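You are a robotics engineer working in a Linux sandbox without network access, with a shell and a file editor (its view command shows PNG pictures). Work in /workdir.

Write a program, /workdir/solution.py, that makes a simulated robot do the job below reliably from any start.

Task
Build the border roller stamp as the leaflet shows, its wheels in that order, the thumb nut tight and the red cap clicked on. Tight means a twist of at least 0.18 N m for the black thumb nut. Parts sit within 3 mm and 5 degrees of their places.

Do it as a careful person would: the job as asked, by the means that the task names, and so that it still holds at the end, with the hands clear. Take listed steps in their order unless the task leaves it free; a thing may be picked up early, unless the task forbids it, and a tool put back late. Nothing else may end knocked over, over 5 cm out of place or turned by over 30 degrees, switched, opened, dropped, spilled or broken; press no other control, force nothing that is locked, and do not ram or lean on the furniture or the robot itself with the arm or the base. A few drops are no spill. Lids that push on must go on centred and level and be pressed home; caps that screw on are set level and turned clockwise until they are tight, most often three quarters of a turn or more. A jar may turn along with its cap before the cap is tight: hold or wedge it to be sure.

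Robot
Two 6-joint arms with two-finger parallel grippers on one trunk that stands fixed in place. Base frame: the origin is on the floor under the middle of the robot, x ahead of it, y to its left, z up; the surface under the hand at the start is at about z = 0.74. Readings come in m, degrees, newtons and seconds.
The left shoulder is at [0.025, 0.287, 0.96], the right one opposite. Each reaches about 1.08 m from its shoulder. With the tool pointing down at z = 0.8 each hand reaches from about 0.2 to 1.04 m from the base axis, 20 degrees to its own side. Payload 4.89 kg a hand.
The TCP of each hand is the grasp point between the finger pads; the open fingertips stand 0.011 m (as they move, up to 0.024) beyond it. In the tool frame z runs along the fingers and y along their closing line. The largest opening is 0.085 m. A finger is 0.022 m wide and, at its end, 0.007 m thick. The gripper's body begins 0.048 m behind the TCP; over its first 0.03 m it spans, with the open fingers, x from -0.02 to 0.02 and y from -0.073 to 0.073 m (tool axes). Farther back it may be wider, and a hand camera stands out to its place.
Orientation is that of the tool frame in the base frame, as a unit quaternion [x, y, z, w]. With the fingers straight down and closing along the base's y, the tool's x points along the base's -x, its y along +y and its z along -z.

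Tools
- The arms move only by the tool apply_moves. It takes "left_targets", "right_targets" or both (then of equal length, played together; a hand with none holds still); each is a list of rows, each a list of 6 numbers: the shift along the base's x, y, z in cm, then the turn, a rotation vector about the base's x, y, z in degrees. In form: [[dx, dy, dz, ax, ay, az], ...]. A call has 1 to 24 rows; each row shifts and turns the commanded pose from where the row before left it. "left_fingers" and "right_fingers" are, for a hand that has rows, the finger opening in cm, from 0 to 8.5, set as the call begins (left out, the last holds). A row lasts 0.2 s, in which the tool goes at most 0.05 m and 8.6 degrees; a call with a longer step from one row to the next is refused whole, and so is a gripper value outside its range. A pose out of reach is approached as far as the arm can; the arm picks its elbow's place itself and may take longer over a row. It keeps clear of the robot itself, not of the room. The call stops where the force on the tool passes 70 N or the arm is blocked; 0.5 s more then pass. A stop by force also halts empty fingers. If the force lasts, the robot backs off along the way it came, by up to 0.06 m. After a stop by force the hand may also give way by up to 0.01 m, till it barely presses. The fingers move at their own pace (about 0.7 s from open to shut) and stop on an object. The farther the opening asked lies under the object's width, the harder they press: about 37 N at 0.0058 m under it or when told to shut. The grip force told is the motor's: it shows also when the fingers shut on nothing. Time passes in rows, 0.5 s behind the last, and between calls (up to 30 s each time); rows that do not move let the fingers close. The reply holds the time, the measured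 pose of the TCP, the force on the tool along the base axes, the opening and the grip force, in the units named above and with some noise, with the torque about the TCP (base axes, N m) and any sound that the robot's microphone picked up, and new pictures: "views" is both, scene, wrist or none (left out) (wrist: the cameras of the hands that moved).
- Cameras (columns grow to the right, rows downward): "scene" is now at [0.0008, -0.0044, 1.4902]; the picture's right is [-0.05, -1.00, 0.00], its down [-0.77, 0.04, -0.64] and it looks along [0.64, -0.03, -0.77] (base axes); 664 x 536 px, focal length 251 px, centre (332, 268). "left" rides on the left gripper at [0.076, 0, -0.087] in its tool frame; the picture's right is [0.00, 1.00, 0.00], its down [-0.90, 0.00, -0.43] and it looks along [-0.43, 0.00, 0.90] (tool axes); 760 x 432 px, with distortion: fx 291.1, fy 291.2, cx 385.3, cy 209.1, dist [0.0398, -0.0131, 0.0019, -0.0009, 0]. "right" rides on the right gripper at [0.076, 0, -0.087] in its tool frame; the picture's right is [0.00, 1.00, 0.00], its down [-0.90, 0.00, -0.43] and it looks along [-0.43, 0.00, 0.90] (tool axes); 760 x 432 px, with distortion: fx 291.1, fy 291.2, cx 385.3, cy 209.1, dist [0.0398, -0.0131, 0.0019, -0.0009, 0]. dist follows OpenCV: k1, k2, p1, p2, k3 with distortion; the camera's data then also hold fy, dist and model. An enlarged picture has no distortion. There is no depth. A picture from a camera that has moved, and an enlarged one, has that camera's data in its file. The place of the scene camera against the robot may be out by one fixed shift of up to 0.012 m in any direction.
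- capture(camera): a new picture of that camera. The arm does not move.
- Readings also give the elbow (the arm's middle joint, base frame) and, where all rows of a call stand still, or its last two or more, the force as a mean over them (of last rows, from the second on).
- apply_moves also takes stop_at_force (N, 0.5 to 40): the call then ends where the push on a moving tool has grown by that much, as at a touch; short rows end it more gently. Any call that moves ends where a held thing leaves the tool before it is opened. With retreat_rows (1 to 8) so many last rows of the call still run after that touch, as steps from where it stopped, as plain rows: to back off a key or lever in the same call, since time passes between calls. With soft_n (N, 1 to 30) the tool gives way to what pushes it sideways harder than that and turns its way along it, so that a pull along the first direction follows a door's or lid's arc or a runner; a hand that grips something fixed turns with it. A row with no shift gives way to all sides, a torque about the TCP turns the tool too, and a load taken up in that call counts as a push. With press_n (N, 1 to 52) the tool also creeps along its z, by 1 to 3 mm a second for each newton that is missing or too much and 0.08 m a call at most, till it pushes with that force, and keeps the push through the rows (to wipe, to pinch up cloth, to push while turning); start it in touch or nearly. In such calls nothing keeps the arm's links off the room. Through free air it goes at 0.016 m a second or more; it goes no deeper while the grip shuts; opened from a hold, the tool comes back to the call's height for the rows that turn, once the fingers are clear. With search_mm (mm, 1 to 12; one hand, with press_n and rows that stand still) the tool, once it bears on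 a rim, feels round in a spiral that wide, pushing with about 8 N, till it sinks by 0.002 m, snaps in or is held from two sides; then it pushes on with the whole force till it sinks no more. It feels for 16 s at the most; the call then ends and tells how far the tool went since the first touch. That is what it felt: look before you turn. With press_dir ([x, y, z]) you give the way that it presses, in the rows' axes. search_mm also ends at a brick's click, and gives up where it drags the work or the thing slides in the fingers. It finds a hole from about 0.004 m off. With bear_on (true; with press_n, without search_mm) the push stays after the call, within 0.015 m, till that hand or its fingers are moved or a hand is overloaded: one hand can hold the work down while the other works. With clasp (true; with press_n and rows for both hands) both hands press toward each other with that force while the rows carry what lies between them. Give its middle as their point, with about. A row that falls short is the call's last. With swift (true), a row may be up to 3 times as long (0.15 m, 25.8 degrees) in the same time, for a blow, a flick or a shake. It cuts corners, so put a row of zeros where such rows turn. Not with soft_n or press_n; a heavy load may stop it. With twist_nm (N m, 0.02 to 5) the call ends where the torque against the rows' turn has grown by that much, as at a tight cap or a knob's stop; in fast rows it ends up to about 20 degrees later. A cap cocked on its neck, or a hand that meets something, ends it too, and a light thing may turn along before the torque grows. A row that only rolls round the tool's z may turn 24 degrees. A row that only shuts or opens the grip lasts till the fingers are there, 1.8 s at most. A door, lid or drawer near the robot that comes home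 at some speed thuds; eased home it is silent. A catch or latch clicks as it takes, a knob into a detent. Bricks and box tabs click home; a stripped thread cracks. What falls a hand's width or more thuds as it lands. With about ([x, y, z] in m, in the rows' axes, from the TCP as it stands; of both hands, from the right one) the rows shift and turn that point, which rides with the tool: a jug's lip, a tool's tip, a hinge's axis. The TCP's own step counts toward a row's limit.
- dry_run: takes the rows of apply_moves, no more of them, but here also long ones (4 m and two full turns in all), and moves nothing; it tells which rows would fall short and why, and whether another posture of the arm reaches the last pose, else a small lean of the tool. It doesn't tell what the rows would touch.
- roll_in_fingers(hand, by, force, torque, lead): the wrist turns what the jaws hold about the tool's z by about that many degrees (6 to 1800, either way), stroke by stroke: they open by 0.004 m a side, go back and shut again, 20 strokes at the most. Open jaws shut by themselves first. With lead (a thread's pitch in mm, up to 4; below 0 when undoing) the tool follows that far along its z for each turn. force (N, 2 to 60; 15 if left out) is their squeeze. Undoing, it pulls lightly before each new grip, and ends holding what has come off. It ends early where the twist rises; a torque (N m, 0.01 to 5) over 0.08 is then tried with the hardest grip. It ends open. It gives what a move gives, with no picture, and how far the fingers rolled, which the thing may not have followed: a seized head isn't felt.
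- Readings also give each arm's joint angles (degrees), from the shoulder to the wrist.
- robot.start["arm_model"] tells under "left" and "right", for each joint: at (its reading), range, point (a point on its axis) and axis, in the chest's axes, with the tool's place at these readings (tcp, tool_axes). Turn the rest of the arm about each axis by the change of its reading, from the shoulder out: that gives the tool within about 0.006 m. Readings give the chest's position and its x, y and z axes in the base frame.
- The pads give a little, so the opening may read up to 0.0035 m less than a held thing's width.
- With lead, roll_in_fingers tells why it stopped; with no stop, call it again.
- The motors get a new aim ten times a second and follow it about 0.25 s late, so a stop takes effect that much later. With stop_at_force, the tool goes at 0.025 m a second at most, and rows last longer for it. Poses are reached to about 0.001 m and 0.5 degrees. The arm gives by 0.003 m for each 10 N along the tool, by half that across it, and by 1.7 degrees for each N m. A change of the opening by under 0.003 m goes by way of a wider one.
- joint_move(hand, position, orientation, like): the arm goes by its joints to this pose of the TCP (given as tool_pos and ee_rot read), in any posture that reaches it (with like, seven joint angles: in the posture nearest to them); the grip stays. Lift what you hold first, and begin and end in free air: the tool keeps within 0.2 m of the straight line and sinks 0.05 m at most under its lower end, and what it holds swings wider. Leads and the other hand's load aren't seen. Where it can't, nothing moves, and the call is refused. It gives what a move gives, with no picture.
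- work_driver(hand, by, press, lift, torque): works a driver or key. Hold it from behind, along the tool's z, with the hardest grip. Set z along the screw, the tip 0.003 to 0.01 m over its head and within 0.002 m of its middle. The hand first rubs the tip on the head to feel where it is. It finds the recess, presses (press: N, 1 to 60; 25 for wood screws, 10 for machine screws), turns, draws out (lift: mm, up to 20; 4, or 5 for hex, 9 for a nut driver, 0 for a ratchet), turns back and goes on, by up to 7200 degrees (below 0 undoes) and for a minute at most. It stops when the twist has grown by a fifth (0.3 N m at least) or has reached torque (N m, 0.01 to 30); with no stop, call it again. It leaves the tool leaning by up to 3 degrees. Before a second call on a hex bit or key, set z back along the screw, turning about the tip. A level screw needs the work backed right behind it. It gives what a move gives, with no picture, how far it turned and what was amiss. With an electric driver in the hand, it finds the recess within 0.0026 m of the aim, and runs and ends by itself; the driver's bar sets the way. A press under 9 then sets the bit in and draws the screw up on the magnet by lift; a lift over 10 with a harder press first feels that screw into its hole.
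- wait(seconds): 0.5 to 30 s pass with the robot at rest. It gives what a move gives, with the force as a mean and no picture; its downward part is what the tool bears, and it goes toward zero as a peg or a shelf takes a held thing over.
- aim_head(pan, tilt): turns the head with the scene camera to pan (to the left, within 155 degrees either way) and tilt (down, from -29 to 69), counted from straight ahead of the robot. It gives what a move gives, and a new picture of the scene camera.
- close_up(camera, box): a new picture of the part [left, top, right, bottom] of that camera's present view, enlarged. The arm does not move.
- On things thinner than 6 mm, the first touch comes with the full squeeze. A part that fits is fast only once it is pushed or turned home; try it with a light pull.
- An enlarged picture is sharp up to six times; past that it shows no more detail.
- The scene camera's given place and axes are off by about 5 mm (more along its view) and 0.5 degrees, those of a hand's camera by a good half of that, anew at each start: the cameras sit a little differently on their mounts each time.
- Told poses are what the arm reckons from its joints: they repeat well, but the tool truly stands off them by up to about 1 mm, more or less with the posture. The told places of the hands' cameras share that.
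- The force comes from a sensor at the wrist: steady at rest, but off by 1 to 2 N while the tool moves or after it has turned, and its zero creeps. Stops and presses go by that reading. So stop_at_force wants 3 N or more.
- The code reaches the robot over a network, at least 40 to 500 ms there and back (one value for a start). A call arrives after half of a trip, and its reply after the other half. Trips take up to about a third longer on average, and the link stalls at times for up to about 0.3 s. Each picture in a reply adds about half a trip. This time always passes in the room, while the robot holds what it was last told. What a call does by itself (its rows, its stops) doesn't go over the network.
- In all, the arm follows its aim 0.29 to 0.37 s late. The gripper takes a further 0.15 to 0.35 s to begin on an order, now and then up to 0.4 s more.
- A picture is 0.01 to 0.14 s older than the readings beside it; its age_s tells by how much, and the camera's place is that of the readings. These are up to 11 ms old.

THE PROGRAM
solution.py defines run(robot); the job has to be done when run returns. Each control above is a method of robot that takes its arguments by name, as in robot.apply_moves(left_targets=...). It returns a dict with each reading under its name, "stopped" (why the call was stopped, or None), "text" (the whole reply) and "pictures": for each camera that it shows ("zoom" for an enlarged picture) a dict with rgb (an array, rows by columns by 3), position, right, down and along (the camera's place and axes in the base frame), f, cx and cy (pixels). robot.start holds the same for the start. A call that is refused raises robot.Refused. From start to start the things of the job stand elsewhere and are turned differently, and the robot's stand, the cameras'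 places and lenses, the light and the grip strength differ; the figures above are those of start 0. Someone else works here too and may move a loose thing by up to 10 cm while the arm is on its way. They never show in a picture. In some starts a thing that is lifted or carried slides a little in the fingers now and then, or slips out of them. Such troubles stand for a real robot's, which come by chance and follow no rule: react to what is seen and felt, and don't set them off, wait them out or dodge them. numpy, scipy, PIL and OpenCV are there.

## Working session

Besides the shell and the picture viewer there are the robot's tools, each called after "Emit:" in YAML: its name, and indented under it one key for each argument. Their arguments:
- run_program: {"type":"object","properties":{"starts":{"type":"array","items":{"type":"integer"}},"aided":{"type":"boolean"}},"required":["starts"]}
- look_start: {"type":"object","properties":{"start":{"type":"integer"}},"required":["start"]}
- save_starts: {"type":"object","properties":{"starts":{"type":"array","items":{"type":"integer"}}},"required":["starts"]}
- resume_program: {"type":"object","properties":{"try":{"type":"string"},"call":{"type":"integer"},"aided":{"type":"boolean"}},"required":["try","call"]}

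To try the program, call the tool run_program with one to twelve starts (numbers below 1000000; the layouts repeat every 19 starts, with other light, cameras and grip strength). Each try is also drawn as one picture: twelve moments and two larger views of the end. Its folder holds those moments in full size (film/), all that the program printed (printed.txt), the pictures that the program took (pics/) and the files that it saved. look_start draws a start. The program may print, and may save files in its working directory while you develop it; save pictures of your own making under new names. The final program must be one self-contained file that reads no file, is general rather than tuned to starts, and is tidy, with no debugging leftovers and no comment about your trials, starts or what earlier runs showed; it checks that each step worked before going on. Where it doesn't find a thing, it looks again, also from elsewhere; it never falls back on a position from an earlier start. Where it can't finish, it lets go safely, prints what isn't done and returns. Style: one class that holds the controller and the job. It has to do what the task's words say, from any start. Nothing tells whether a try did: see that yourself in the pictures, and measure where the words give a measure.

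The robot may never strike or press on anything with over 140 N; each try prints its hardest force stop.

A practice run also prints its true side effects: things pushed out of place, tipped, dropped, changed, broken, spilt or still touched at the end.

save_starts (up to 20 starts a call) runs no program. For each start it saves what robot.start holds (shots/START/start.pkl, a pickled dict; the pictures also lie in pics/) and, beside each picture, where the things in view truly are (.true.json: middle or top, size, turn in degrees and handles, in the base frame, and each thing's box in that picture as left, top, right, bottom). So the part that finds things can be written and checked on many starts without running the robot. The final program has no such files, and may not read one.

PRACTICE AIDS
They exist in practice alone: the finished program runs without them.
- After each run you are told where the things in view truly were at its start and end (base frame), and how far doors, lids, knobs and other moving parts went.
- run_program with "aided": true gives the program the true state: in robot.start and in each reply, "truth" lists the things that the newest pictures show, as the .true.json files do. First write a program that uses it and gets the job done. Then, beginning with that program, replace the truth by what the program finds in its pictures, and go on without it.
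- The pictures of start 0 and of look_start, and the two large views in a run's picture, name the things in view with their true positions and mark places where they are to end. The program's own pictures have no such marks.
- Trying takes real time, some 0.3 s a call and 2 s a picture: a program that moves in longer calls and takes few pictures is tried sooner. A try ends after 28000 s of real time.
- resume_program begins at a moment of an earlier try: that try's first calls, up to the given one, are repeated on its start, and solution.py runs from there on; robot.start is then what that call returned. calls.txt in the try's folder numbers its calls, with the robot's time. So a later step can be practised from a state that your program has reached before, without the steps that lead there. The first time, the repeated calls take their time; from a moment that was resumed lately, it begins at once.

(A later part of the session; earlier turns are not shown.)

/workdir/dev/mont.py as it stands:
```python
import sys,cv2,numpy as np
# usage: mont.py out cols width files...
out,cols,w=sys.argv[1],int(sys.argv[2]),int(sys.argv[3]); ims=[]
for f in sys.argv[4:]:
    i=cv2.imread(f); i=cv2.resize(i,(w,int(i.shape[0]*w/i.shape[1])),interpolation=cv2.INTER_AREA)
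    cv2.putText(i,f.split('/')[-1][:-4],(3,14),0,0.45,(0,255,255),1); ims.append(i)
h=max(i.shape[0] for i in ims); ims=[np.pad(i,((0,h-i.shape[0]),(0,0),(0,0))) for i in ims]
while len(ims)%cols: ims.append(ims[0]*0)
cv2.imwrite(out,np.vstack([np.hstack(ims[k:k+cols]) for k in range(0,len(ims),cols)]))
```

```bash
cd /workdir; cat src/a_head.py; cat dev/z_dev.py; cat dev/x_inc.py; cat mk.sh
```

```text
"""Builds the border roller stamp with a two-armed robot.

The head camera reads the leaflet and finds the parts roughly. The hand cameras, calibrated on the
spot, measure each part and the frame by fitting their shapes to the edges in enlarged pictures.
Lengths are in metres unless a name says otherwise, and poses are 4 x 4 matrices.
"""
import functools
import itertools
import re
from types import SimpleNamespace

import cv2
import numpy as np
from scipy.optimize import least_squares
from scipy.spatial.distance import cdist
from scipy.spatial.transform import Rotation

MM = 0.001
UP = np.array([0.0, 0.0, 1.0])
FINGERS_DOWN = np.diag([-1.0, 1.0, -1.0])
STILL = [np.zeros(6)]
HANDS = ("left", "right")
SIDE = {"left": 1, "right": -1}
OTHER = {"left": "right", "right": "left"}

TABLE_Z = 0.74
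BOARD_Z = TABLE_Z + 9 * MM
HANDY = np.array([0.57, 0.0, BOARD_Z])  # where both hands reach best

# A solid is an upright prism over a rounded rectangle, in mm in its thing's own frame:
# middle x, y; half length, half width; corner radius; bottom, top; radius of its rims.
SOLIDS = {kind: np.array(rows) * MM for kind, rows in {
    "wheel": [(0, 0, 23.9, 23.9, 23.9, 0, 10, 0.3)],
    "spacer": [(0, 0, 11, 11, 11, 0, 8, 0.6)],
    "roller": [(0, 0, 14.1, 14.1, 14.1, 0, 82, 0.3)],
    "bridge": [(0, 0, 35.8, 13.9, 0.5, 0, 5, 0.2)],
    "nut": [(0, 0, 12.9, 12.9, 12.9, 4, 14, 0.7), (0, 0, 7, 7, 7, 0, 4, 0.3)],
    "cap": [(0, 0, 7, 7, 7, 0, 11, 0.9)],
    "frame": [(132, 0, 53, 12.8, 6, 1, 20.5, 4.7), (26, 0, 47.7, 19.8, 9, 0, 5, 0.5),
              (0, 0, 5, 5, 5, 5, 88.4, 1), (40, 0, 5, 5, 5, 5, 88.4, 1),
              (0, 0, 3, 3, 3, 88.4, 106.2, 1.2), (40, 0, 2.8, 2.8, 2.8, 88.4, 100.2, 0.8)],
    "board": [(0, 0, 160, 340, 1, 0, 9, 0.8),
              (70, -195, 25, 4, 1, 9, 17, 0.5), (70, -235, 25, 4, 1, 9, 17, 0.5)],
    "leaflet": [(0, 0, 210, 150, 0.5, -3, 0, 0.2)],
    "round the leaflet": [(0, 0, 222, 160, 1, -150, 8, 0)],
    "round a hand": [(0, 0, 75, 75, 75, -300, 25, 0), (0, 0, 115, 115, 115, -135, -65, 0)],
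    "table": [(0, 0, 400, 650, 1, -40, 0, 0)],
    "walls": [(490, 0, 100, 900, 1, -700, 900, 0), (0, 750, 900, 100, 1, -700, 900, 0),
              (0, -750, 400, 100, 1, -700, 900, 0)],
}.items()}

# A ring is a circle that shows on a face, in mm: middle x, y, z; radius; the side it faces.
RINGS = {kind: np.array(rows) * MM for kind, rows in {
    "wheel": [(0, 0, 10, 12.8, 1), (0, 0, 10, 6.3, 1), (0, 0, 9, 5.3, 1),
              (0, 0, 0, 12.8, -1), (0, 0, 0, 6.3, -1), (0, 0, 1, 5.3, -1)],
    "spacer": [(0, 0, 8, 6.2, 1), (0, 0, 7, 5.3, 1), (0, 0, 0, 6.2, -1), (0, 0, 1, 5.3, -1)],
    "roller": [(0, 0, 82, 6.2, 1), (0, 0, 81, 5.3, 1), (0, 0, 0, 6.2, -1), (0, 0, 1, 5.3, -1)],
    "bridge": [(-20, 0, 5, 3.5, 1), (20, 0, 5, 3.5, 1), (-20, 0, 0, 3.5, -1), (20, 0, 0, 3.5, -1)],
    "nut": [(0, 0, 14, 4.1, 1), (0, 0, 13, 3.3, 1), (0, 0, 0, 4.1, -1)],
    "cap": [(0, 0, 0, 3.8, -1)],
}.items()}

NECK = (64 * MM, 84 * MM)  # where the frame's plate tapers, which its solids leave out

# How far, in degrees, a thing may be turned about its y or else its x where it has come to rest.
TILTS = {"wheel": (0, 18, 45, 90), "spacer": (0, 25, 47, 90), "roller": (0, 45, 90), "bridge": (0, 12),
         "nut": (0, 35, 60, 90, 140, 180), "cap": (0, 45, 90, 135, 180), "frame": (0,)}
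ROLLS = {"bridge": (20, 50, 90), "frame": (-15, 15)}

# Hue and its tolerance in degrees, and the least saturation.
HUES = {"green": (105, 35, 0.35), "pink": (331, 26, 0.28), "yellow": (51, 15, 0.5),
        "purple": (270, 28, 0.35), "orange": (22, 13, 0.6), "red": (0, 12, 0.5)}
WHEEL_COLOURS = [colour for colour in HUES if colour != "red"]

# Where the fingers take a thing, in mm: its width; the x and z of the place; the tips' reach past it.
GRIPS = {kind: np.array(row) * MM for kind, row in {
    "wheel": (49, 0, 5, 3.2), "spacer": (22, 0, 4, 2.4), "roller": (28, 0, 68, 11),
    "bridge": (28, 0, 2.5, 3), "nut": (26, 0, 9, 6), "cap": (14, 0, 5.5, 3), "frame": (26, 100, 11, 8),
}.items()}

# Where the parts' feet sit on the frame.
SEATS = {kind: np.array(seat) * MM for kind, seat in {
    "wheel": (0, 0, 5), "spacer": (0, 0, 15), "roller": (40, 0, 5),
    "bridge": (20, 0, 88.4), "nut": (0, 0, 93.4), "cap": (40, 0, 93.4),
}.items()}
# The heights of a part's foot on the frame at which it meets its stud, and is past all that may catch it.
ENTRIES = {kind: np.array(heights) * MM for kind, heights in {
    "wheel": (106.2, 82), "spacer": (106.2, 82), "roller": (100.2, 82),
    "bridge": (106.2, 92), "nut": (106.2, 99.3), "cap": (100.2, 95.3),
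}.items()}
HOME = 2.5 * MM  # how far above its seat a part may sit
WHEEL_PITCH = 18 * MM
THREAD_PITCH = 1 * MM
TIGHT_NM = 0.18
SLIP_NM_PER_N = 0.008  # the twist that the fingers can slowly put on the nut, for each newton of grip
PATIENCE_S = 1800

# The tool's yaw and pitch in degrees, and where the wheel then is in the camera's frame.
CALIBRATION_VIEWS = ((0, 0, 0, -0.03, 0.24), (70, 0, 0.11, -0.02, 0.24), (70, 20, 0, -0.09, 0.24),
                     (0, 0, 0, 0, 0.38), (0, -20, 0, 0.02, 0.27), (-70, 0, -0.11, -0.02, 0.24),
                     (-110, 0, 0, -0.03, 0.24))


# ======================================================================== DEV APPENDIX
import time as _time, traceback as _tb, pickle as _pk
np.set_printoptions(precision=2, suppress=True, linewidth=200)
_D = SimpleNamespace(out=None, depth=0, me=None, truth={}, n=0, calls=0, fits=[])
def _log(*a):
    t = _D.me.readings.get('time_s', 0) if _D.me else 0
    print(f"{t:6.1f} #{_D.calls:<3d}", ' ' * _D.depth, *a, file=_D.out); _D.out.flush()
_NAMES = dict(frame='stamp frame', spacer='spacer', roller='ink roller', bridge='bridge', nut='nut', cap='cap')
def _true(th, near):
    key = _NAMES.get(th.kind) or th.colour + ' stamp'
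    c = [t for t in _D.truth if key in t['name']]
    return min(c, key=lambda t: np.linalg.norm(near - t['centre'])) if c else None
def _err(th, pose):
    if pose is None: return 'None'
    m = carry(pose, shape_of(th.kind).middle); t = _true(th, m)
    s = f"at {(m * 1000).round()} tilt {tilt_of(pose):.1f}"
    if th.kind == 'frame': s += f" yaw {np.degrees(np.arctan2(pose[1, 0], pose[0, 0])):.1f}"
    return s + (f" ERR {((m - t['centre']) / MM).round(1)} tt {t['tilt']}" if t else '')
def _save(tag, view, items):
    im = view.rgb[..., ::-1].copy()
    for shape, pose in items:
        if pose is not None:
            for u in project(view, carry(pose, visible_edges(shape, pose, view)[0])): cv2.circle(im, (int(round(u[0])), int(round(u[1]))), 1, (0, 255, 0), -1)
    cv2.imwrite(f"v{_D.calls:03d}_{tag.replace(' ', '_')}.jpg", im)
def _wrap(name, after=None, quiet=False):
    f = getattr(StampBuilder, name)
    def g(self, *a, **k):
        if not quiet: _log(name, *[getattr(x, 'name', x) for x in a if isinstance(x, (str, int, float)) or hasattr(x, 'name')])
        _D.depth += not quiet; outer, _D.fits = _D.fits, []
        try: r = f(self, *a, **k)
        except Exception as e:
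            if not getattr(e, 'seen', 0):
                e.seen = 1; _log('!!', name, repr(e)[:300], self.gap(self.hand), self.readings[self.hand + '_grip_force'], 'fits', np.array([x[2] for x in _D.fits[-8:]]))
                if _D.fits: _save('FAIL_' + name, _D.fits[-1][3][0], [_D.fits[-1][:2]])
                if not isinstance(e, RuntimeError): _log(_tb.format_exc())
                _state(self)
            raise
        finally: _D.depth -= not quiet
        try: after and after(self, r, *a, **k)
        except Exception as e: _log('LOGBUG', name, repr(e))
        _D.fits = (outer + _D.fits)[-60:]
        return r
    setattr(StampBuilder, name, g)
_fit = fit
def fit(shape, pose, views, *a, **k):
    p, q = _fit(shape, pose, views, *a, **k); _D.fits.append((shape, p, q, views)); del _D.fits[:-120]; return p, q
_cc = camera_correction
def camera_correction(a, b):
    c, m = _cc(a, b); _log('cal', len(a), c[:3, 3] / MM, rotation_between(np.eye(4), c), 'miss %.2f' % (m / MM)); return c, m
def _a_scan(s, r, view, cam, *a):
    for th in [s.frame] + s.loose: _log(' ', th.name, _err(th, th.pose))
    _save('scan', view, [(t.shape, t.pose) for t in s.lying()])
def _a_locate(s, view, th):
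    _log(' =', _err(th, th.pose), 'sup %.2f' % max([x[2] for x in _D.fits if x[0] is th.shape] or [0])); _save('loc_' + th.name, view, [(th.shape, th.pose)])
def _a_refresh(s, r, th, views, *a):
    if len(views) > 1 or not r or len(_D.fits) > 1: _log(' refresh', th.name, r, len(_D.fits), 'sup %.2f' % max(x[2] for x in _D.fits), _err(th, th.pose))
def _a_grip(s, r):
    g = inverse(s.grip); _log(' grip', carry(g, s.held.shape.middle) / MM, 'axis', np.degrees(g[:2, 2]), 'sup %.2f/%.2f' % (_D.fits[0][2], max(x[2] for x in _D.fits)), _err(s.held, s.tool(s.hand) @ g))
    _save('grip_' + s.held.name, _D.fits[0][3][0], [(s.held.shape, g)])
def _a_frame(s, view, *a):
    _log(' frame', 'sup %.2f' % _D.fits[-1][2], len(_D.fits), 'rawtilt %.2f' % tilt_of(_D.fits[-1][1]), _err(s.frame, s.frame.pose)); _save('frame', view, [_D.fits[-1][:2]])
def _a_plan(s, r, hand, th):
    if r is None: _log(' plan', hand, None); return
    g = inverse(r[0]) @ th.pose; w, x, z, d = GRIPS[th.kind]; c = carry(g, (x, 0, z))
    o = np.r_[180 - tilt_of(r[0]), 180 - tilt_of(g), c[0] / MM, (c[2] + d - fingertip(w)) / MM, 14 - (r[2] - w) / MM].round()
    if np.abs(o).max() > 0: _log(' plan', hand, 'lean,pitch,aside,shy,narrow', o)
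def _a_height(s, r, part, *a):
    f = [x for x in _D.fits if x[0] is part.shape]; t = _true(part, carry(s.frame.pose, part.seat))
    _log(' height', None if r is None else round(r / MM, 1), np.array([x[2] for x in f[:4]]), 'TRUE %.1f tilt %d' % ((t['centre'][2] - s.frame.pose[2, 3] - part.seat[2] - part.shape.middle[2]) / MM, t['tilt']) if t else '')
    if f: _save('seat_' + part.name, f[0][3][0], [f[0][:2]])
def _state(s, *a, **k): _pk.dump({**{k: v for k, v in vars(s).items() if k not in ('robot', 'lenses')}, 'readings': {k: v for k, v in s.readings.items() if k != 'pictures'}}, open(f'state{_D.calls}.pkl', 'wb')) if _DEV_STATE else 0
for _n in 'make_room survey seek read_leaflet calibrate set_down tighten press_down recover slide_on withdraw'.split(): _wrap(_n)
_wrap('install', _state); _wrap('prepare_frame', _state)
_wrap('align_head', lambda s, r: _log(' board', s.board[:3, 3] * 1000, s.corrections['scene'][:3, 3] / MM, [t['centre'] for t in _D.truth if 'board' in t['name']]))
_wrap('pick', lambda s, r, th: _log(' held', s.hand, s.gap(s.hand), s.readings[s.hand + '_grip_force'], carry(inverse(s.grip), th.shape.middle) / MM))
_wrap('scan', _a_scan); _wrap('locate', _a_locate, True); _wrap('refresh', _a_refresh, True); _wrap('measure_grip', _a_grip, True)
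_wrap('measure_frame', _a_frame, True); _wrap('plan_grasp', _a_plan, True); _wrap('height_over_seat', _a_height, True)
_wrap('plan_fit', lambda s, r, p: _log(' fit lift %.0f yaw %.0f' % ((r[2, 3] - p.seat[2]) / MM, np.degrees(np.arctan2(r[1, 0], r[0, 0])))), True)
_wrap('lower', lambda s, r, h, *a, **k: _log(' lower short %.1f' % (r / MM), s.readings[h + '_ft_force']) if abs(r) > MM else 0, True)
def _nut(s):
    T = {k: t for t in _D.truth for k in ('nut', 'frame') if k in t['name']}; h = s.hand; o = OTHER[h]; r = s.readings
    return (f"rel {(T['nut']['yaw'] - T['frame']['yaw']) % 360:.0f} fy {T['frame']['yaw']:.0f} {T['nut']['centre']}" if len(T) == 2 else '') + f" tcp {r[h + '_tool_pos']} lean {180 - tilt_of(s.tool(h)):.1f} F {r[h + '_ft_force']} T {r[h + '_ft_torque']} g {r[h + '_grip_force']} HF {r[o + '_ft_force']}"
_wrap('command', lambda s, r, h, rows, *a, **k: _log(' turn %.0f' % np.sum(rows, 0)[5], k, _nut(s)) if s.loose and s.loose[0].kind == 'nut' and s.loose[0].on_frame and not np.any(np.array(rows)[:, :2]) and np.sum(rows, 0)[5] < 0 else 0, True)
class _Proxy:
    def __init__(s, r): s.r = r; s.start = r.start; s.Refused = r.Refused
    def __getattr__(s, n):
        def call(**k):
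            if _time.time() - _D.t0 > _LIMIT * 60: raise KeyboardInterrupt
            _D.calls += 1; r = getattr(s.r, n)(**k)
            if r.get('truth'): _D.truth = r['truth'] + [t for t in _D.truth if all(t['name'] != u['name'] or 'spacer' in u['name'] and np.linalg.norm(np.subtract(t['centre'], u['centre'])) > .006 for u in r['truth'])]
            if r.get('stopped') or r.get('heard') or 'search_mm' in k: _log('   >', 'SEARCH' * ('search_mm' in k), (r.get('stopped') or '').replace('the force on the tool changed by as much as was asked', 'force').split('; the comm')[0][:110], r.get('heard') or '')
            return r
        return call
_DEV_STATE = True; _LIMIT = 100
def run(robot):
    _D.out = open('dev.txt', 'w'); _D.truth = robot.start.get('truth') or []; t0 = _time.process_time(); _D.t0 = _time.time()
    _D.me = StampBuilder(_Proxy(robot))
    try: _D.me.run()
    except KeyboardInterrupt: print('DEV TIME LIMIT')
    except Exception: _log(_tb.format_exc()); print(_tb.format_exc()[-150:])
    _log('cpu', round(_time.process_time() - t0), 'real', round(_time.time() - _D.t0))

_res = StampBuilder.resists
def _r(s, nut, angle):
    if angle == 72:
        h = s.hand; s.take_nut(nut, 100, 0.0); o = []
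        for k in range(20):
            r = s.robot.apply_moves(**{h + '_targets': [[0, 0, -0.001, 0, 0, -4]] + [[0] * 6] * 3}); s.readings.update(r)
            o.append(f"{_nut(s).split()[1]}:{r[h + '_ft_torque'][2]}")
        _log('X inc g', r[h + '_grip_force'], *o)
    return _res(s, nut, angle)
StampBuilder.resists = _r
#!/bin/sh
# mk.sh [dev [extra files]]
cd /workdir; cat src/[a-y]*.py > solution.py
if [ "$1" = dev ]; then shift; cat dev/z_dev.py "$@" >> solution.py; fi
python3 -c "import ast;ast.parse(open('solution.py').read())" && wc -l solution.py
```

```bash
cd /workdir; grep -n "install nut" runs/016_start17/dev.txt | head; awk '/install nut/{p=1} p' runs/016_start17/dev.txt | cut -c1-260 | head -100
```

```text
205: 668.8 #295  install nut
 668.8 #295  install nut
 668.8 #295   pick nut
 678.2 #299     = at [673. 166. 756.] tilt 0.0 ERR [-1.1  0.   0. ] tt 0 sup 0.90
 683.0 #301     refresh nut True 1 sup 0.91 at [673. 166. 756.] tilt 0.0 ERR [-1.2  0.1  0. ] tt 0
 687.8 #303    held left 0.026 21.1 [ 0.01  0.   19.69]
 687.8 #303   slide_on nut
 687.8 #303     fit lift 0 yaw 180
 691.8 #305     grip [ 0.28 -0.41 20.28] axis [-0.11  0.  ] sup 0.93/0.95 at [712. 107. 879.] tilt 0.2 ERR [-0.5 -0.8 -0.6] tt 1
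 691.8 #306     frame sup 0.78 1 rawtilt 0.34 at [620.  40. 802.] tilt 0.0 yaw -144.5 ERR [-1.1 -0.7  0.1] tt 0
 698.4 #309   tighten nut
 715.7 #312     frame sup 0.68 1 rawtilt 0.32 at [620.  40. 802.] tilt 0.0 yaw -144.3 ERR [-0.9 -0.3  0.1] tt 0
 715.7 #312     height 5.3 [0.9  0.89 0.9  0.9 ] TRUE 5.6 tilt 0
 742.0 #324     turn -320 {} rel 269 fy -145 [0.687, 0.088, 0.855] tcp [0.6867, 0.0873, 0.8706] lean 0.1 F [8.7, 9.8, 6.5] T [-1.2, 0.73, -0.15] g 8.1 HF [-0.7, -1.2, 0.2]
 755.0 #329     turn -320 {} rel 311 fy -145 [0.687, 0.087, 0.854] tcp [0.6868, 0.0872, 0.8705] lean 0.2 F [5.6, 10.6, 6.9] T [-1.21, 0.8, -0.14] g 8.1 HF [-1.2, -1.1, -0.3]
 767.3 #334     turn -320 {} rel 351 fy -145 [0.687, 0.088, 0.853] tcp [0.6866, 0.0876, 0.8699] lean 0.3 F [6.2, 9.9, 5.0] T [-1.29, 0.73, -0.13] g 7.8 HF [-1.7, 0.3, 0.2]
 779.3 #339     turn -320 {} rel 30 fy -145 [0.687, 0.087, 0.852] tcp [0.6865, 0.0873, 0.8705] lean 0.2 F [5.5, 10.7, 7.8] T [-1.29, 0.72, -0.15] g 8.3 HF [-0.9, -0.7, -0.6]
 791.7 #344     turn -320 {} rel 72 fy -145 [0.687, 0.088, 0.851] tcp [0.6868, 0.0874, 0.8703] lean 0.3 F [6.2, 9.5, 7.4] T [-1.2, 0.76, -0.16] g 8.1 HF [-1.6, -1.0, 0.7]
 804.0 #349     turn -320 {} rel 117 fy -145 [0.687, 0.087, 0.85] tcp [0.6869, 0.0873, 0.8704] lean 0.4 F [7.2, 10.4, 7.0] T [-1.21, 0.84, -0.14] g 9.6 HF [-1.2, -1.4, -0.3]
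 841.8 #373    X inc g 20.8 113:-0.14 109:-0.12 106:-0.12 102:-0.11 97:-0.13 93:-0.13 90:-0.13 86:-0.12 82:-0.12 77:-0.14 74:-0.14 69:-0.17 66:-0.12 62:-0.15 58:-0.12 54:-0.14 50:-0.16 46:-0.19 42:-0.17 38:-0.15
 853.5 #378     turn -72 {'twist_nm': 0.1672} rel 326 fy -145 [0.687, 0.088, 0.85] tcp [0.6867, 0.0876, 0.8711] lean 0.2 F [1.9, 3.8, 0.9] T [-0.5, 0.26, -0.01] g 21.3 HF [-0.6, -0.9, 0.4]
 866.0 #383     turn -320 {} rel 207 fy -145 [0.688, 0.087, 0.849] tcp [0.686, 0.0876, 0.8689] lean 0.1 F [2.2, 3.0, 0.3] T [-0.38, 0.24, 0.01] g 8.8 HF [-1.2, -0.2, 0.3]
 904.0 #408    X inc g 21.4 207:0.12 207:0.1 205:0.11 205:0.07 205:0.08 205:0.09 204:0.08 204:0.07 203:0.12 203:0.09 203:0.03 203:0.05 203:0.05 203:0.05 202:0.07 202:0.07 202:0.05 202:0.07 202:0.03 201:0.05
 909.8 #413       >  stopped in row 5 (left hand): the torque grew by the amount asked 
 911.5 #413     turn -72 {'twist_nm': 0.1648} rel 201 fy -145 [0.687, 0.087, 0.849] tcp [0.6872, 0.0874, 0.8718] lean 0.4 F [0.5, 0.5, -0.4] T [-0.04, 0.03, -0.08] g 20.6 HF [0.9, 0.5, -0.3]
 914.6 #414     turn -22 {} rel 200 fy -145 [0.687, 0.087, 0.849] tcp [0.6875, 0.0875, 0.8718] lean 0.4 F [1.4, 1.3, 1.9] T [-0.17, 0.27, 0.14] g 20.7 HF [0.3, 0.6, -0.5]
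 923.1 #419     turn -30 {'twist_nm': 0.1688} rel 200 fy -145 [0.687, 0.088, 0.849] tcp [0.6866, 0.0874, 0.8721] lean 0.3 F [0.6, 1.0, -0.1] T [-0.16, 0.02, 0.13] g 21.1 HF [-1.6, -0.4, 1.1]
 934.9 #424     turn -320 {} rel 198 fy -145 [0.687, 0.087, 0.849] tcp [0.6859, 0.087, 0.8686] lean 0.0 F [0.0, 1.7, 1.0] T [-0.24, 0.05, 0.04] g 10.5 HF [-0.1, -1.3, 0.5]
 971.9 #448    X inc g 21.2 198:0.14 198:0.1 198:0.07 198:-0.02 198:0.1 197:0.14 197:0.09 197:0.11 197:0.04 197:0.13 197:0.14 196:0.12 196:0.07 196:0.09 196:-0.05 196:0.01 196:0.14 196:0.12 196:0.07 196:0.06
 977.7 #453       >  stopped in row 3 (left hand): the torque grew by the amount asked 
 978.8 #453     turn -72 {'twist_nm': 0.1688} rel 196 fy -145 [0.687, 0.087, 0.849] tcp [0.6869, 0.0869, 0.8715] lean 0.4 F [0.7, 0.0, 0.5] T [0.03, 0.07, -0.14] g 20.3 HF [0.6, -0.5, 0.1]
 981.9 #454     turn -22 {} rel 195 fy -145 [0.687, 0.087, 0.849] tcp [0.687, 0.0871, 0.8715] lean 0.4 F [0.7, 1.0, 0.1] T [-0.11, 0.08, 0.14] g 20.9 HF [0.3, 0.4, 0.4]
 987.1 #459       >  stopped in row 2 (left hand): the torque grew by the amount asked 
 988.1 #459     turn -30 {'twist_nm': 0.16240000000000002} rel 195 fy -145 [0.687, 0.088, 0.849] tcp [0.6863, 0.0872, 0.8719] lean 0.2 F [0.2, -0.1, -0.2] T [0.04, 0.05, -0.13] g 20.3 HF [0.4, -0.6, 0.3]
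 991.5 #460     turn -22 {} rel 195 fy -145 [0.687, 0.087, 0.849] tcp [0.6866, 0.087, 0.8717] lean 0.1 F [1.0, 0.5, -0.4] T [-0.08, 0.13, 0.15] g 20.8 HF [-0.6, 1.0, -0.2]
1002.2 #465     turn -284 {} rel 191 fy -145 [0.686, 0.087, 0.85] tcp [0.6864, 0.0873, 0.8719] lean 0.4 F [2.0, -0.1, -0.2] T [-0.29, 0.1, 0.16] g 20.5 HF [-1.0, -0.1, 0.2]
1013.3 #470     turn -284 {} rel 189 fy -145 [0.686, 0.087, 0.849] tcp [0.6859, 0.0873, 0.8716] lean 0.3 F [1.5, 1.1, 0.7] T [-0.15, 0.11, 0.18] g 20.5 HF [-1.9, 0.8, 0.8]
1024.6 #475     turn -284 {} rel 188 fy -145 [0.687, 0.087, 0.849] tcp [0.6865, 0.0868, 0.8718] lean 0.1 F [0.1, 1.3, 1.3] T [-0.3, 0.18, 0.08] g 21.2 HF [-0.3, 1.8, 0.1]
1037.4 #482    frame sup 0.67 1 rawtilt 0.18 at [619.  41. 802.] tilt 0.0 yaw -145.3 ERR [-1.2  0.6  0.1] tt 0
1037.4 #482    height -1.5 [0.79 0.79 0.42 0.4 ] TRUE -0.4 tilt 0
1037.4 #482  install red cap
1037.4 #482   pick red cap
1040.8 #485     = at [534. -65. 758.] tilt 36.0 ERR [-0.4  0.4  3.6] tt 0 sup 0.94
1040.8 #485     plan left lean,pitch,aside,shy,narrow [36.  0.  4.  0.  0.]
1044.8 #487     refresh red cap True 1 sup 0.76 at [533. -65. 758.] tilt 35.6 ERR [-0.6  0.4  3.6] tt 0
1049.2 #489    held left 0.014 21.1 [ 3.38  0.   20.96]
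1049.2 #489   slide_on red cap
1049.2 #489     fit lift 0 yaw 0
1052.3 #491     grip [ 0.86 -0.07 18.16] axis [0.1 0.1] sup 0.15/0.62 at [625.  44. 881.] tilt 0.7 ERR [-4.5 -2.6  5.2] tt 36
1052.3 #491     fit lift 2 yaw 0
1054.3 #493     frame sup 0.76 1 rawtilt 0.64 at [619.  40. 802.] tilt 0.0 yaw -145.0 ERR [-1.2  0.1  0.1] tt 0
1058.9 #497       >  stopped in row 4 (left hand): force 
1060.4 #497     lower short 6.6 [1.3, 0.8, 0.9]
1060.4 #498       > SEARCH  
1077.7 #499       >  stopped in row 2 (left hand): force 
1079.0 #499     lower short 2.2 [0.3, 0.0, 1.3]
1079.0 #500       > SEARCH  
1097.5 #501     lower short 1.5 [1.0, 1.0, 9.7]
1107.0 #508   !! measure_frame RuntimeError('the frame has moved') 0.024 0.0 fits [0.27 0.35 0.35 0.39 0.19 0.26 0.3  0.43]
1107.0 #508  recover red cap
1107.0 #508   seek frame
1107.0 #508    survey
1120.8 #515     scan scene
1120.8 #515       frame at [610.  34. 802.] tilt 0.0 yaw -144.4 ERR [-0.1  1.3  0.1] tt 0
1120.8 #515       red cap None
1120.8 #515   prepare_frame
1155.4 #518     = at [609.  33. 802.] tilt 0.0 yaw -144.2 ERR [-0.9 -0.2  0.1] tt 0 sup 0.72
1155.4 #518  install red cap
1167.6 #520    frame sup 0.72 1 rawtilt 0.25 at [609.  34. 802.] tilt 0.0 yaw -145.4 ERR [-1.2  0.7  0.1] tt 0
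1171.6 #522    frame sup 0.67 1 rawtilt 0.27 at [609.  34. 802.] tilt 0.0 yaw -145.2 ERR [-1.1  0.6  0.1] tt 0
1178.8 #525    frame sup 0.81 1 rawtilt 0.53 at [608.  34. 802.] tilt 0.0 yaw -144.9 ERR [-1.6  0.9  0.1] tt 0
1178.8 #525   !! height_over_seat RuntimeError('the red cap is not on its axle') 0.04 0.0 fits [0.13 0.12 0.81 0.16 0.15 0.18 0.16 0.05]
1178.8 #525  recover red cap
1178.8 #525   seek red cap
1178.8 #525    survey
1184.3 #532     scan scene
1184.3 #532       frame at [608.  34. 802.] tilt 0.0 yaw -144.9 ERR [-1.6  0.9  0.1] tt 0
1184.3 #532       red cap None
1193.0 #534    scan left
1193.0 #534      frame at [608.  34. 802.] tilt 0.0 yaw -144.9 ERR [-1.6  0.9  0.1] tt 0
1193.0 #534      red cap None
1196.3 #536    scan left
1196.3 #536      frame at [608.  34. 802.] tilt 0.0 yaw -144.9 ERR [-1.6  0.9  0.1] tt 0
1196.3 #536      red cap None
1199.7 #538    scan left
1199.7 #538      frame at [608.  34. 802.] tilt 0.0 yaw -144.9 ERR [-1.6  0.9  0.1] tt 0
1199.7 #538      red cap None
1203.0 #540    scan left
1203.0 #540      frame at [608.  34. 802.] tilt 0.0 yaw -144.9 ERR [-1.6  0.9  0.1] tt 0
1203.0 #540      red cap None
1209.5 #543    scan right
1209.5 #543      frame at [608.  34. 802.] tilt 0.0 yaw -144.9 ERR [-1.6  0.9  0.1] tt 0
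1209.5 #543      red cap None
1212.7 #545    scan right
1212.7 #545      frame at [608.  34. 802.] tilt 0.0 yaw -144.9 ERR [-1.6  0.9  0.1] tt 0
1212.7 #545      red cap None
1216.2 #547    scan right
1216.2 #547      frame at [608.  34. 802.] tilt 0.0 yaw -144.9 ERR [-1.6  0.9  0.1] tt 0
1216.2 #547      red cap None
1219.5 #549    scan right
1219.5 #549      frame at [608.  34. 802.] tilt 0.0 yaw -144.9 ERR [-1.6  0.9  0.1] tt 0
```

```bash
cd /workdir; ls runs/016_start17/*.jpg | awk -F/ '{print $3}' | grep -E "v(48|49|50)" ; grep -n "red cap" runs/016_start17/dev.txt | head -20 | cut -c1-200; cd runs/016_start17; python3 ../../dev/mont.py /tmp/m.jpg 2 760 v485_loc_red_cap.jpg v491_grip_red_cap.jpg v493_frame.jpg v508_FAIL_measure_frame.jpg
```

```text
v482_frame.jpg
v482_seat_nut.jpg
v485_loc_red_cap.jpg
v491_grip_red_cap.jpg
v493_frame.jpg
v508_FAIL_measure_frame.jpg
17:   5.7 #10      red cap at [539. -69. 755.] tilt 0.0 ERR [ 5.  -4.4  0.5] tt 0
38:  93.1 #52       red cap at [533. -64. 755.] tilt 0.0 ERR [-0.8  0.6  0.5] tt 0
244:1037.4 #482  install red cap
245:1037.4 #482   pick red cap
248:1044.8 #487     refresh red cap True 1 sup 0.76 at [533. -65. 758.] tilt 35.6 ERR [-0.6  0.4  3.6] tt 0
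250:1049.2 #489   slide_on red cap
263:1107.0 #508  recover red cap
268:1120.8 #515       red cap None
271:1155.4 #518  install red cap
275:1178.8 #525   !! height_over_seat RuntimeError('the red cap is not on its axle') 0.04 0.0 fits [0.13 0.12 0.81 0.16 0.15 0.18 0.16 0.05]
276:1178.8 #525  recover red cap
277:1178.8 #525   seek red cap
281:1184.3 #532       red cap None
284:1193.0 #534      red cap None
287:1196.3 #536      red cap None
290:1199.7 #538      red cap None
293:1203.0 #540      red cap None
296:1209.5 #543      red cap None
299:1212.7 #545      red cap None
302:1216.2 #547      red cap None
```

View /tmp/m.jpg

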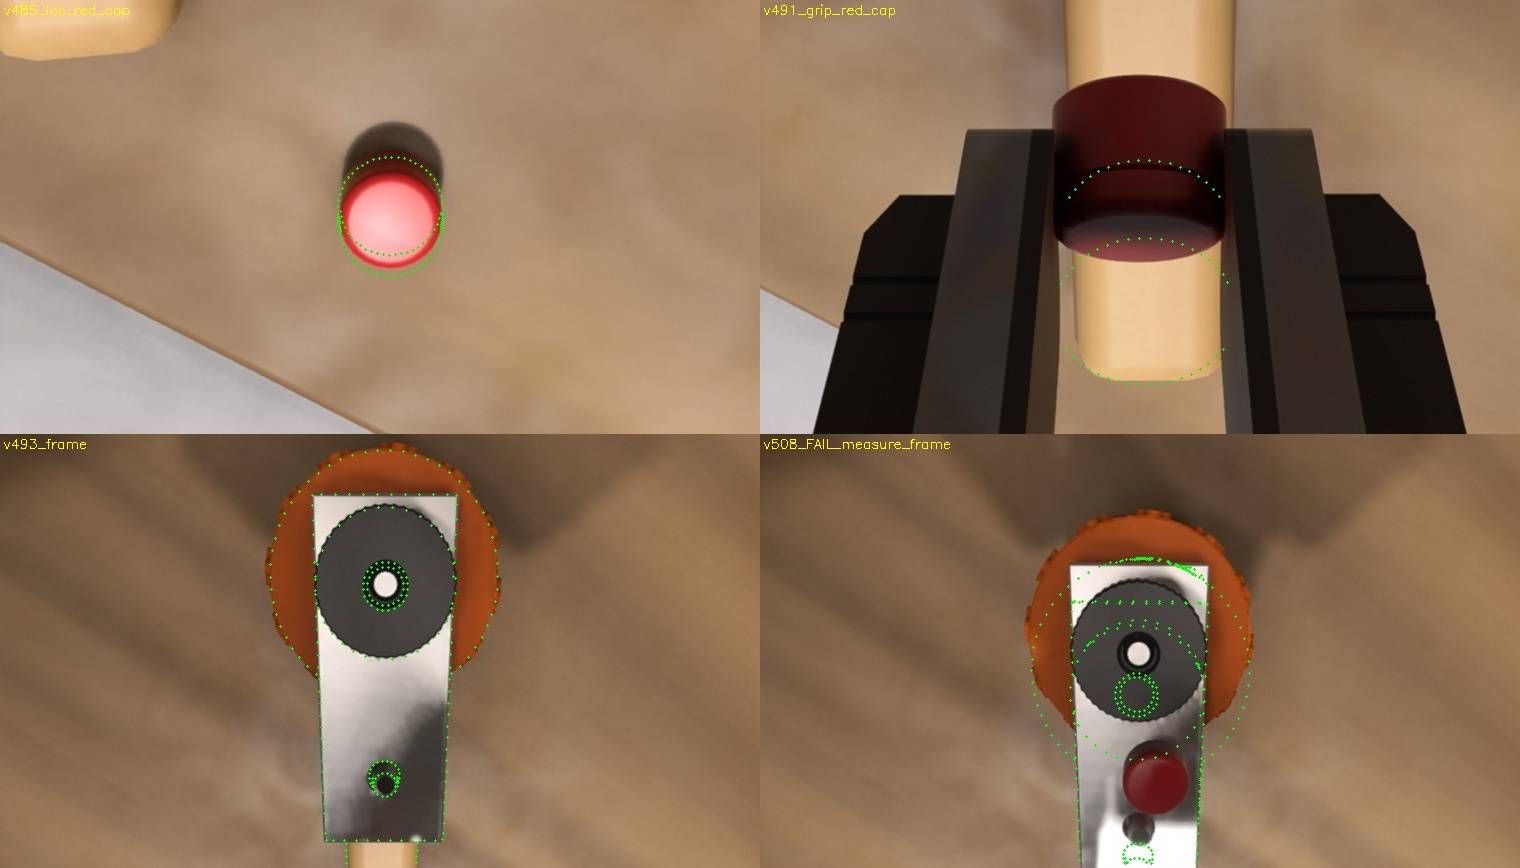

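```bash
cd /workdir; cat src/c_vision.py src/d_find.py
```

```text
# ---------------------------------------------------------------------------------- pictures

def view_of(picture, correction=np.eye(4), covers=()):
    """A picture as a pinhole view. Covers are the posed solids that are known to block it."""
    rgb, f, cx, cy = np.asarray(picture["rgb"], np.uint8), picture["f"], picture["cx"], picture["cy"]
    if picture.get("dist") is not None:
        matrix = np.array([[f, 0, cx], [0, f, cy], [0, 0, 1]])
        rgb = cv2.undistort(rgb, matrix, np.array(picture["dist"], float))
    axes = Rotation.from_matrix(np.c_[picture["right"], picture["down"], picture["along"]])
    told = pose_of(picture["position"], axes.as_matrix())
    tone = cv2.GaussianBlur(np.log(rgb.astype(np.float32) + 20), (0, 0), 0.8)
    return SimpleNamespace(rgb=rgb, tone=tone, f=f, centre=np.array([cx, cy]) - 0.5, told=told,
                           pose=told @ correction, covers=list(covers))


def project(view, points):
    local = (np.asarray(points) - view.pose[:3, 3]) @ view.pose[:3, :3]
    return view.centre + view.f * local[..., :2] / np.maximum(local[..., 2:], 1e-3)


def in_picture(view, points, border=3):
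    pixels = project(view, points)
    return ((pixels > border) & (pixels < np.array(view.rgb.shape[1::-1]) - 1 - border)).all(-1)


def pixel_size(view, point):
    return max((point - view.pose[:3, 3]) @ view.pose[:3, 2], 0.02) / view.f


def sample(view, image, points):
    """The image's values at a two-dimensional array of points in space."""
    pixels = np.clip(project(view, points), -1e4, 1e4).astype(np.float32)
    return cv2.remap(image, pixels, None, cv2.INTER_LINEAR, borderMode=cv2.BORDER_REPLICATE)


def edge_hits(view, points, tangents, reach):
    """Looks across each expected edge; gives the normals, and the edges' offsets and clearness."""
    normals = unit(np.cross(tangents, points - view.pose[:3, 3]))
    step = 0.8 * pixel_size(view, points.mean(0))
    count = int(reach / step) + 4
    across = points[:, None] + np.arange(-count, count + 1)[:, None] * step * normals[:, None]
    strips = [sample(view, view.tone, across + k * step * tangents[:, None]) for k in (-2, 0, 2)]
    profile = np.mean(strips, axis=0)
    askew = np.linalg.norm(strips[2] - strips[0], axis=2)[:, 2:-2]
    slope = np.linalg.norm(profile[:, 2:] - profile[:, :-2], axis=2)
    before, here, after = slope[:, :-2], slope[:, 1:-1], slope[:, 2:]
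    grain = np.clip(3.5 * np.percentile(slope, 20), 0.025, 0.06)
    peaks = np.where((here > before) & (here >= after) & (here > askew), here, 0)
    rows, best = np.arange(len(points))[:, None], np.argsort(-peaks, axis=1)[:, :5]
    fraction = 0.5 * (before - after) / np.minimum(before - 2 * here + after, -1e-9)
    offsets = (best + np.clip(fraction[rows, best], -0.5, 0.5) + 2 - count) * step
    strength = peaks[rows, best]
    rank = np.sqrt(strength / np.maximum(strength[:, :1], 1e-6))
    return normals, offsets, strength ** 4 / (strength ** 4 + grain ** 4) * (0.5 + 0.5 * rank)


def fit(shape, pose, views, slack, reach=2.5 * MM, prior=None):
    """Fits a shape to the edges in some views; gives its pose and the share of its edges found.

    Slack is how far it may be from the prior pose (the first guess, if none is given): degrees
    about x, y and z, then mm along them. In the share, edges of rare directions count for more.
    """
    prior = pose if prior is None else prior
    stiffness = np.diag(1 / np.r_[np.radians(slack[:3]), np.array(slack[3:]) * MM] ** 2)
    support = 0.0
    for span in (reach, reach / 2, 0.0):
        start, pivot = pose, carry(pose, shape.middle)
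        found = []
        for view in views:
            points, tangents, weights = visible_edges(shape, pose, view)
            if len(points) >= 10:
                placed, blur = carry(pose, points), max(0.7 * pixel_size(view, pivot), 0.16 * MM)
                hits = edge_hits(view, placed, tangents @ pose[:3, :3].T, span + 5 * blur)
                found.append((points, weights, np.full(len(points), blur), *hits))
        if not found:
            return pose, 0.0
        points, weights, blur, normals, offsets, clearness = map(np.concatenate, zip(*found))
        for width in np.linspace(span / 2, span / 5, 6):
            placed, pivot = carry(pose, points), carry(pose, shape.middle)
            misses = offsets - ((placed - carry(start, points)) * normals).sum(1, keepdims=True)
            spread = np.hypot(blur, width)
            pull = clearness * np.exp(-0.5 * (misses / spread[:, None]) ** 2)
            total = pull.sum(1) + 1e-9
            trust = weights * total / (total + 0.15) / (3 * spread) ** 2
            slopes = np.c_[np.cross(placed - pivot, normals), normals]
            drift = np.r_[Rotation.from_matrix(pose[:3, :3] @ prior[:3, :3].T).as_rotvec(),
                          pivot - carry(prior, shape.middle)]
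            twist = np.linalg.solve((slopes.T * trust) @ slopes + stiffness,
                                    slopes.T @ (trust * (pull * misses).sum(1) / total)
                                    - stiffness @ drift)
            pose = shifted(turned_about(pose, pivot, nudge(twist)[:3, :3]), twist[3:])
        matched = (clearness * np.exp(-0.5 * (misses / (2 * blur[:, None])) ** 2)).max(1)
        spread = (normals.T * weights) @ normals / weights.sum() + 0.1 * np.eye(3)
        shares = weights * (normals * np.linalg.solve(spread, normals.T).T).sum(1)
        support = float(matched @ shares / shares.sum())
    return pose, support


def camera_correction(told_poses, sightings):
    """A camera's true pose in its told frame, from sightings of one point; also the worst miss."""
    def misses(values):
        rows = []
        for told, seen in zip(told_poses, sightings):
            miss = carry(inverse(told @ nudge(values[:6])), values[6:]) - seen
            rows.append(miss - 0.9 * (miss @ unit(seen)) * unit(seen))
        return np.array(rows)

    def cost(values):
        return np.r_[misses(values).ravel() / (0.12 * MM),
                     values[:3] / np.radians(0.4), values[3:6] / (4 * MM)]

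    first = np.r_[np.zeros(6), carry(told_poses[0], sightings[0])]
    values = least_squares(cost, first, x_scale=MM).x
    return nudge(values[:6]), np.linalg.norm(misses(values), axis=1).max()


# ---------------------------------------------------------------------------------- finding

def on_level(view, points, z):
    """Where the lines of sight through some points meet the height z."""
    eye = view.pose[:3, 3]
    return eye + (points - eye) * (z - eye[2]) / (points[..., 2:] - eye[2])


def level_grid(low, high, step, z):
    """Points that cover a level rectangle, x down the rows and y along them."""
    x, y = (np.arange(a, b + step / 2, step) for a, b in zip(low, high))
    return np.stack(np.broadcast_arrays(x[:, None], y, z), -1)


def top_view(views, low, high, step=0.7 * MM):
    """Joins views taken from one place into one that looks straight down on the table."""
    grid = level_grid(low, high, step, TABLE_Z)
    rgb, inner = np.zeros(grid.shape, np.float32), np.zeros(grid.shape[:2], np.float32)
    for view in views:
        rows, columns = (np.bartlett(size) for size in view.rgb.shape[:2])
        weight = sample(view, np.outer(rows, columns).astype(np.float32), grid) ** 2 + 1e-12
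        rgb += weight[..., None] * sample(view, view.rgb, grid)
        inner += weight
    eye = views[0].pose[:3, 3]
    cy, cx = (eye[:2] - low) / step + 0.5
    return view_of({"rgb": rgb / inner[..., None], "f": (eye[2] - TABLE_Z) / step, "cx": cx, "cy": cy,
                    "position": eye, "right": (0, 1, 0), "down": (1, 0, 0), "along": -UP},
                   covers=views[0].covers)


def colour_mask(colour, rgb):
    """Which pixels of a patch can be of that colour; greys are judged against the whole patch."""
    hue, saturation, value = cv2.split(cv2.cvtColor(rgb.astype(np.float32), cv2.COLOR_RGB2HSV))
    if colour in HUES:
        middle, tolerance, least = HUES[colour]
        return (np.abs((hue - middle + 180) % 360 - 180) < tolerance) & (saturation > least)
    if colour == "black":
        return (value < min(0.75 * np.percentile(value, 70), 125)) & (saturation * value < 24)
    if colour == "wood":
        return (np.abs(hue - 33) < 17) & (saturation > 0.2)
    return (saturation < 0.36) & (value > 0.3 * np.median(value))


def skin(shape, pose, view):
    """Points just inside the outline of a shape's first solid, which show its colour."""
    solid = shape.solids[0]
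    xy, normals = outline(solid, 3 * MM)
    middle = (solid[5] + solid[6]) / 2
    face = solid[6] - MM if carry(inverse(pose), view.pose[:3, 3])[2] > middle else solid[5] + MM
    return carry(pose, np.vstack([with_z(xy - 2.5 * MM * normals, z) for z in (face, middle)]))


def colour_share(thing, pose, view):
    """How much of a thing's skin has its colour, were it in that pose; a half, if none of it shows."""
    points, middle = skin(thing.shape, pose, view), carry(pose, thing.shape.middle)
    unseen = covered(view, points)
    around = level_grid(middle[:2] - 0.04, middle[:2] + 0.04, 3 * MM, middle[2]).reshape(-1, 3)
    mask = colour_mask(thing.colour, sample(view, view.rgb, np.vstack([points, around])[None]))
    return np.average(np.where(unseen, 0.5, mask[0, :len(points)]), weights=np.where(unseen, 0.15, 1.0))


def resting_rotations(shape, fineness, rolls):
    """The ways in which a shape may lie, closely enough spaced for its outline to be matched."""
    leans = [turn((0, 1, 0), tilt) for tilt in TILTS[shape.kind]]
    for lean in leans + [turn((1, 0, 0), roll) for roll in rolls]:
        upright = abs(lean[2, 2])
        length = 0.02 if shape.is_round and upright > 0.01 else max(shape.size)
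        count = 4 * int(fineness * np.clip(5 * length, 0.08, 0.5))
        for yaw in [0] if shape.is_round and upright > 0.99 else np.arange(count) * 360 / count:
            yield turn(UP, yaw) @ lean


def resting_pose(shape, rotation, spot):
    """The pose of a shape that lies on a spot, its middle above that."""
    height = -((shape.points - shape.middle) @ rotation[2]).min()
    return pose_of(spot + height * UP - rotation @ shape.middle, rotation)


def edge_layers(view, grid, thing):
    """At each point of a level grid: an edge's doubled direction as x and y, and the thing's colour."""
    step = grid[1, 0, 0] - grid[0, 0, 0]
    tone = np.mean([sample(view, view.tone, grid + (x, y, 0)) for x, y
                    in itertools.product((-step / 4, step / 4), repeat=2)], axis=0)
    down, along = (cv2.Sobel(tone, -1, *order, scale=1 / 8) for order in ((0, 1), (1, 0)))
    edges = ((down + 1j * along) ** 2).sum(2)
    edges /= np.abs(edges) + 0.05 ** 2
    sparse = on_level(view, grid[::2, ::2], grid[0, 0, 2] + max(0.0, thing.shape.size[2] - 0.014))
    blind = covered(view, sparse.reshape(-1, 3)).reshape(sparse.shape[:2])
    clear = cv2.resize(blind.astype(np.float32), grid.shape[1::-1]) < 0.2
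    coloured = colour_mask(thing.colour, sample(view, view.rgb, grid))
    return np.float32(np.dstack([edges.real, edges.imag, coloured]) * clear[..., None])


def matches(thing, view, spot, radius, fineness, rolls=()):
    """Slides a thing round a spot in each way that it may lie; yields the best scores and poses."""
    shape = thing.shape
    step = max(min(max(shape.size), 0.08) / fineness, 1.3 * pixel_size(view, spot), radius / 70)
    poses = [resting_pose(shape, rotation, spot) for rotation in resting_rotations(shape, fineness, rolls)]

    def cells(points):
        return (on_level(view, points, spot[2]) - spot)[:, :2] / step

    half = int(max(np.abs(cells(carry(pose, shape.points))).max() for pose in poses)) + 4
    slide = int(radius / step) + 1
    reach = (half + slide) * step
    layers = edge_layers(view, level_grid(spot[:2] - reach, spot[:2] + reach, step, spot[2]), thing)
    if (np.linalg.norm(layers[..., :2], axis=2) * layers[..., 2] > 0.4).sum() < 12:
        return
    for pose in poses:
        points, tangents, weights = visible_edges(shape, pose, view, whole=True)
        edge, inside = cells(carry(pose, points)), cells(skin(shape, pose, view))
        across = -(unit(cells(carry(pose, points + MM * tangents)) - edge) @ (1, 1j)) ** 2
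        across *= weights / weights.sum()
        template = np.zeros((2 * half + 1, 2 * half + 1, 3), np.float32)
        for layer, (where, values) in enumerate(((edge, across.real), (edge, across.imag),
                                                 (inside, 0.4 / len(inside)))):
            np.add.at(template[..., layer], tuple(np.rint(where.T + half).astype(int)), values)
        scores = cv2.matchTemplate(layers, template, cv2.TM_CCORR)
        peaks = np.argwhere(scores == cv2.dilate(scores, np.ones((15, 15))))
        for peak in peaks[np.argsort(-scores[tuple(peaks.T)])[:3]]:
            yield scores[tuple(peak)], shifted(pose, np.r_[(peak - slide) * step, 0])


def ranked(found):
    """The poses of some matches, the best first; and those of them that are upright."""
    poses = [pose for _, pose in sorted(found, key=lambda match: -match[0])]
    return poses, [pose for pose in poses if pose[2, 2] > 0.99]


def plausibility(thing, pose, view):
    """From 0 to 1: whether enough of a thing would show in that pose, and in its own colour."""
    shown, whole = (visible_edges(thing.shape, pose, view, whole)[2].sum() for whole in (False, True))
    return min(1.0, shown / whole / 0.5) * min(1.0, colour_share(thing, pose, view) / 0.5)


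def search(thing, views, spot, radius):
    """The best pose of a thing that lies near a spot, and how well the views support it."""
    found, level = ranked(matches(thing, views[0], spot, radius, 45, ROLLS.get(thing.kind, ())))
    reach = min(max(thing.shape.size) / 12, 5 * MM)
    best = None, 0.0
    for pose, lean in [(pose, 0.3) for pose in level[:1]] + [(pose, 8) for pose in level[:1] + found[:5]]:
        pose, support = fit(thing.shape, pose, views, (lean, lean, 8, 6, 6, 5), reach)
        if support > 0.4:
            pose, support = fit(thing.shape, pose, views, (lean, lean, 3, 3, 3, 3), reach / 2)
        support *= plausibility(thing, pose, views[0])
        if support > best[1] + 0.01:
            best = pose, support
    return best


def likely_spots(thing, view, low, high):
    """Yields the places in a level rectangle where a view may show such a thing, the best first."""
    radius = 0.12 * (view.pose[2, 3] - TABLE_Z)
    middles = level_grid(low + radius, high, 2 * radius, BOARD_Z).reshape(-1, 3)
    found, level = ranked(match for spot in middles for match in matches(thing, view, spot, radius, 28))
    given = []
    for pose in level[:3] + found:
        xy = carry(pose, thing.shape.middle)[:2]
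        if all(np.linalg.norm(xy - other) > 0.018 for other in given):
            given.append(xy)
            yield xy


def find_board(view):
    """The pose in which the board's outline holds the most of its warm colour, or None."""
    shape, step, found = shape_of("board"), 3 * MM, []
    window = np.int32(shape.size[1::-1] / step).tolist()
    for yaw in range(-10, 11):
        grid = level_grid((0.3, -0.6), (1.1, 0.6), step, TABLE_Z) @ turn(UP, yaw).T
        rgb = sample(view, view.rgb, grid)
        warmth = np.uint8(np.clip(100 + 130 * np.log((rgb[..., 0] + 5.0) / (rgb[..., 2] + 5.0)), 0, 255))
        wood = cv2.threshold(warmth, 0, 1, cv2.THRESH_OTSU)[1]
        shares = cv2.blur(np.float32(wood), window, borderType=cv2.BORDER_CONSTANT)
        found.append((shares.max(), pose_of(grid.reshape(-1, 3)[shares.argmax()], turn(UP, yaw))))
    share, pose = max(found, key=lambda match: match[0])
    return fit(shape, pose, [view], (0.01, 0.01, 3, 10, 10, 0.01), 10 * MM)[0] if share > 0.55 else None


def find_leaflet(view, board):
    """The pose of the leaflet, the light sheet that leans behind the board, or None."""
    shape = shape_of("leaflet")
    xy, normals = outline(shape.solids[0], 20 * MM)
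    xy, normals = xy[normals[:, 1] > -0.5], normals[normals[:, 1] > -0.5]
    shifts = level_grid((0.2, -0.2), (0.34, 0.2), 4 * MM, 0.0).reshape(-1, 1, 3) @ board[:3, :3].T
    found = []
    for yaw, lift in itertools.product(range(-4, 5), (-3 * MM, 4 * MM, 11 * MM)):
        rotation = board[:3, :3] @ turn(UP, yaw - 90) @ turn((1, 0, 0), 60)
        pose = resting_pose(shape, rotation, board[:3, 3] + lift * UP)
        paper, beside = (sample(view, view.tone, carry(pose, with_z(xy + out * normals, 0)) + shifts)
                         for out in (-3.5 * MM, 3.5 * MM))
        scores = np.tanh((paper - beside).mean(2) / 0.1).mean(1)
        found.append((scores.max(), shifted(pose, shifts[scores.argmax(), 0])))
    score, pose = max(found, key=lambda match: match[0])
    return pose if score > 0.5 else None


def read_wheel_order(view, leaflet):
    """The wheels' colours in the leaflet's steps 2, 4, 6, 8 and 10, or None if they are unclear."""
    def print_at(x, y, half_width, half_height):
        grid = level_grid((x - half_width, y - half_height), (x + half_width, y + half_height), 1, 0)
        return sample(view, view.rgb, carry(leaflet, grid * MM)).reshape(-1, 3)

    paper = np.median(print_at(0, 0, 200, 140), axis=0)
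    hues = []
    for row, column in (divmod(step - 1, 6) for step in (2, 4, 6, 8, 10)):
        icon = print_at(-146 + 67 * column, 108 - 86 * row, 11, 8) / paper
        vivid = np.median(icon[np.argsort(np.ptp(icon, axis=1))[-50:]], axis=0)
        hue, saturation, _ = cv2.cvtColor(np.float32([[vivid]]), cv2.COLOR_RGB2HSV)[0, 0]
        if saturation < 0.2:
            return None
        hues.append(hue)

    def misfit(order):
        return np.linalg.norm([(hue - HUES[colour][0] + 180) % 360 - 180
                               for hue, colour in zip(hues, order)])

    order = min(itertools.permutations(WHEEL_COLOURS), key=misfit)
    return order if misfit(order) < 50 else None
```

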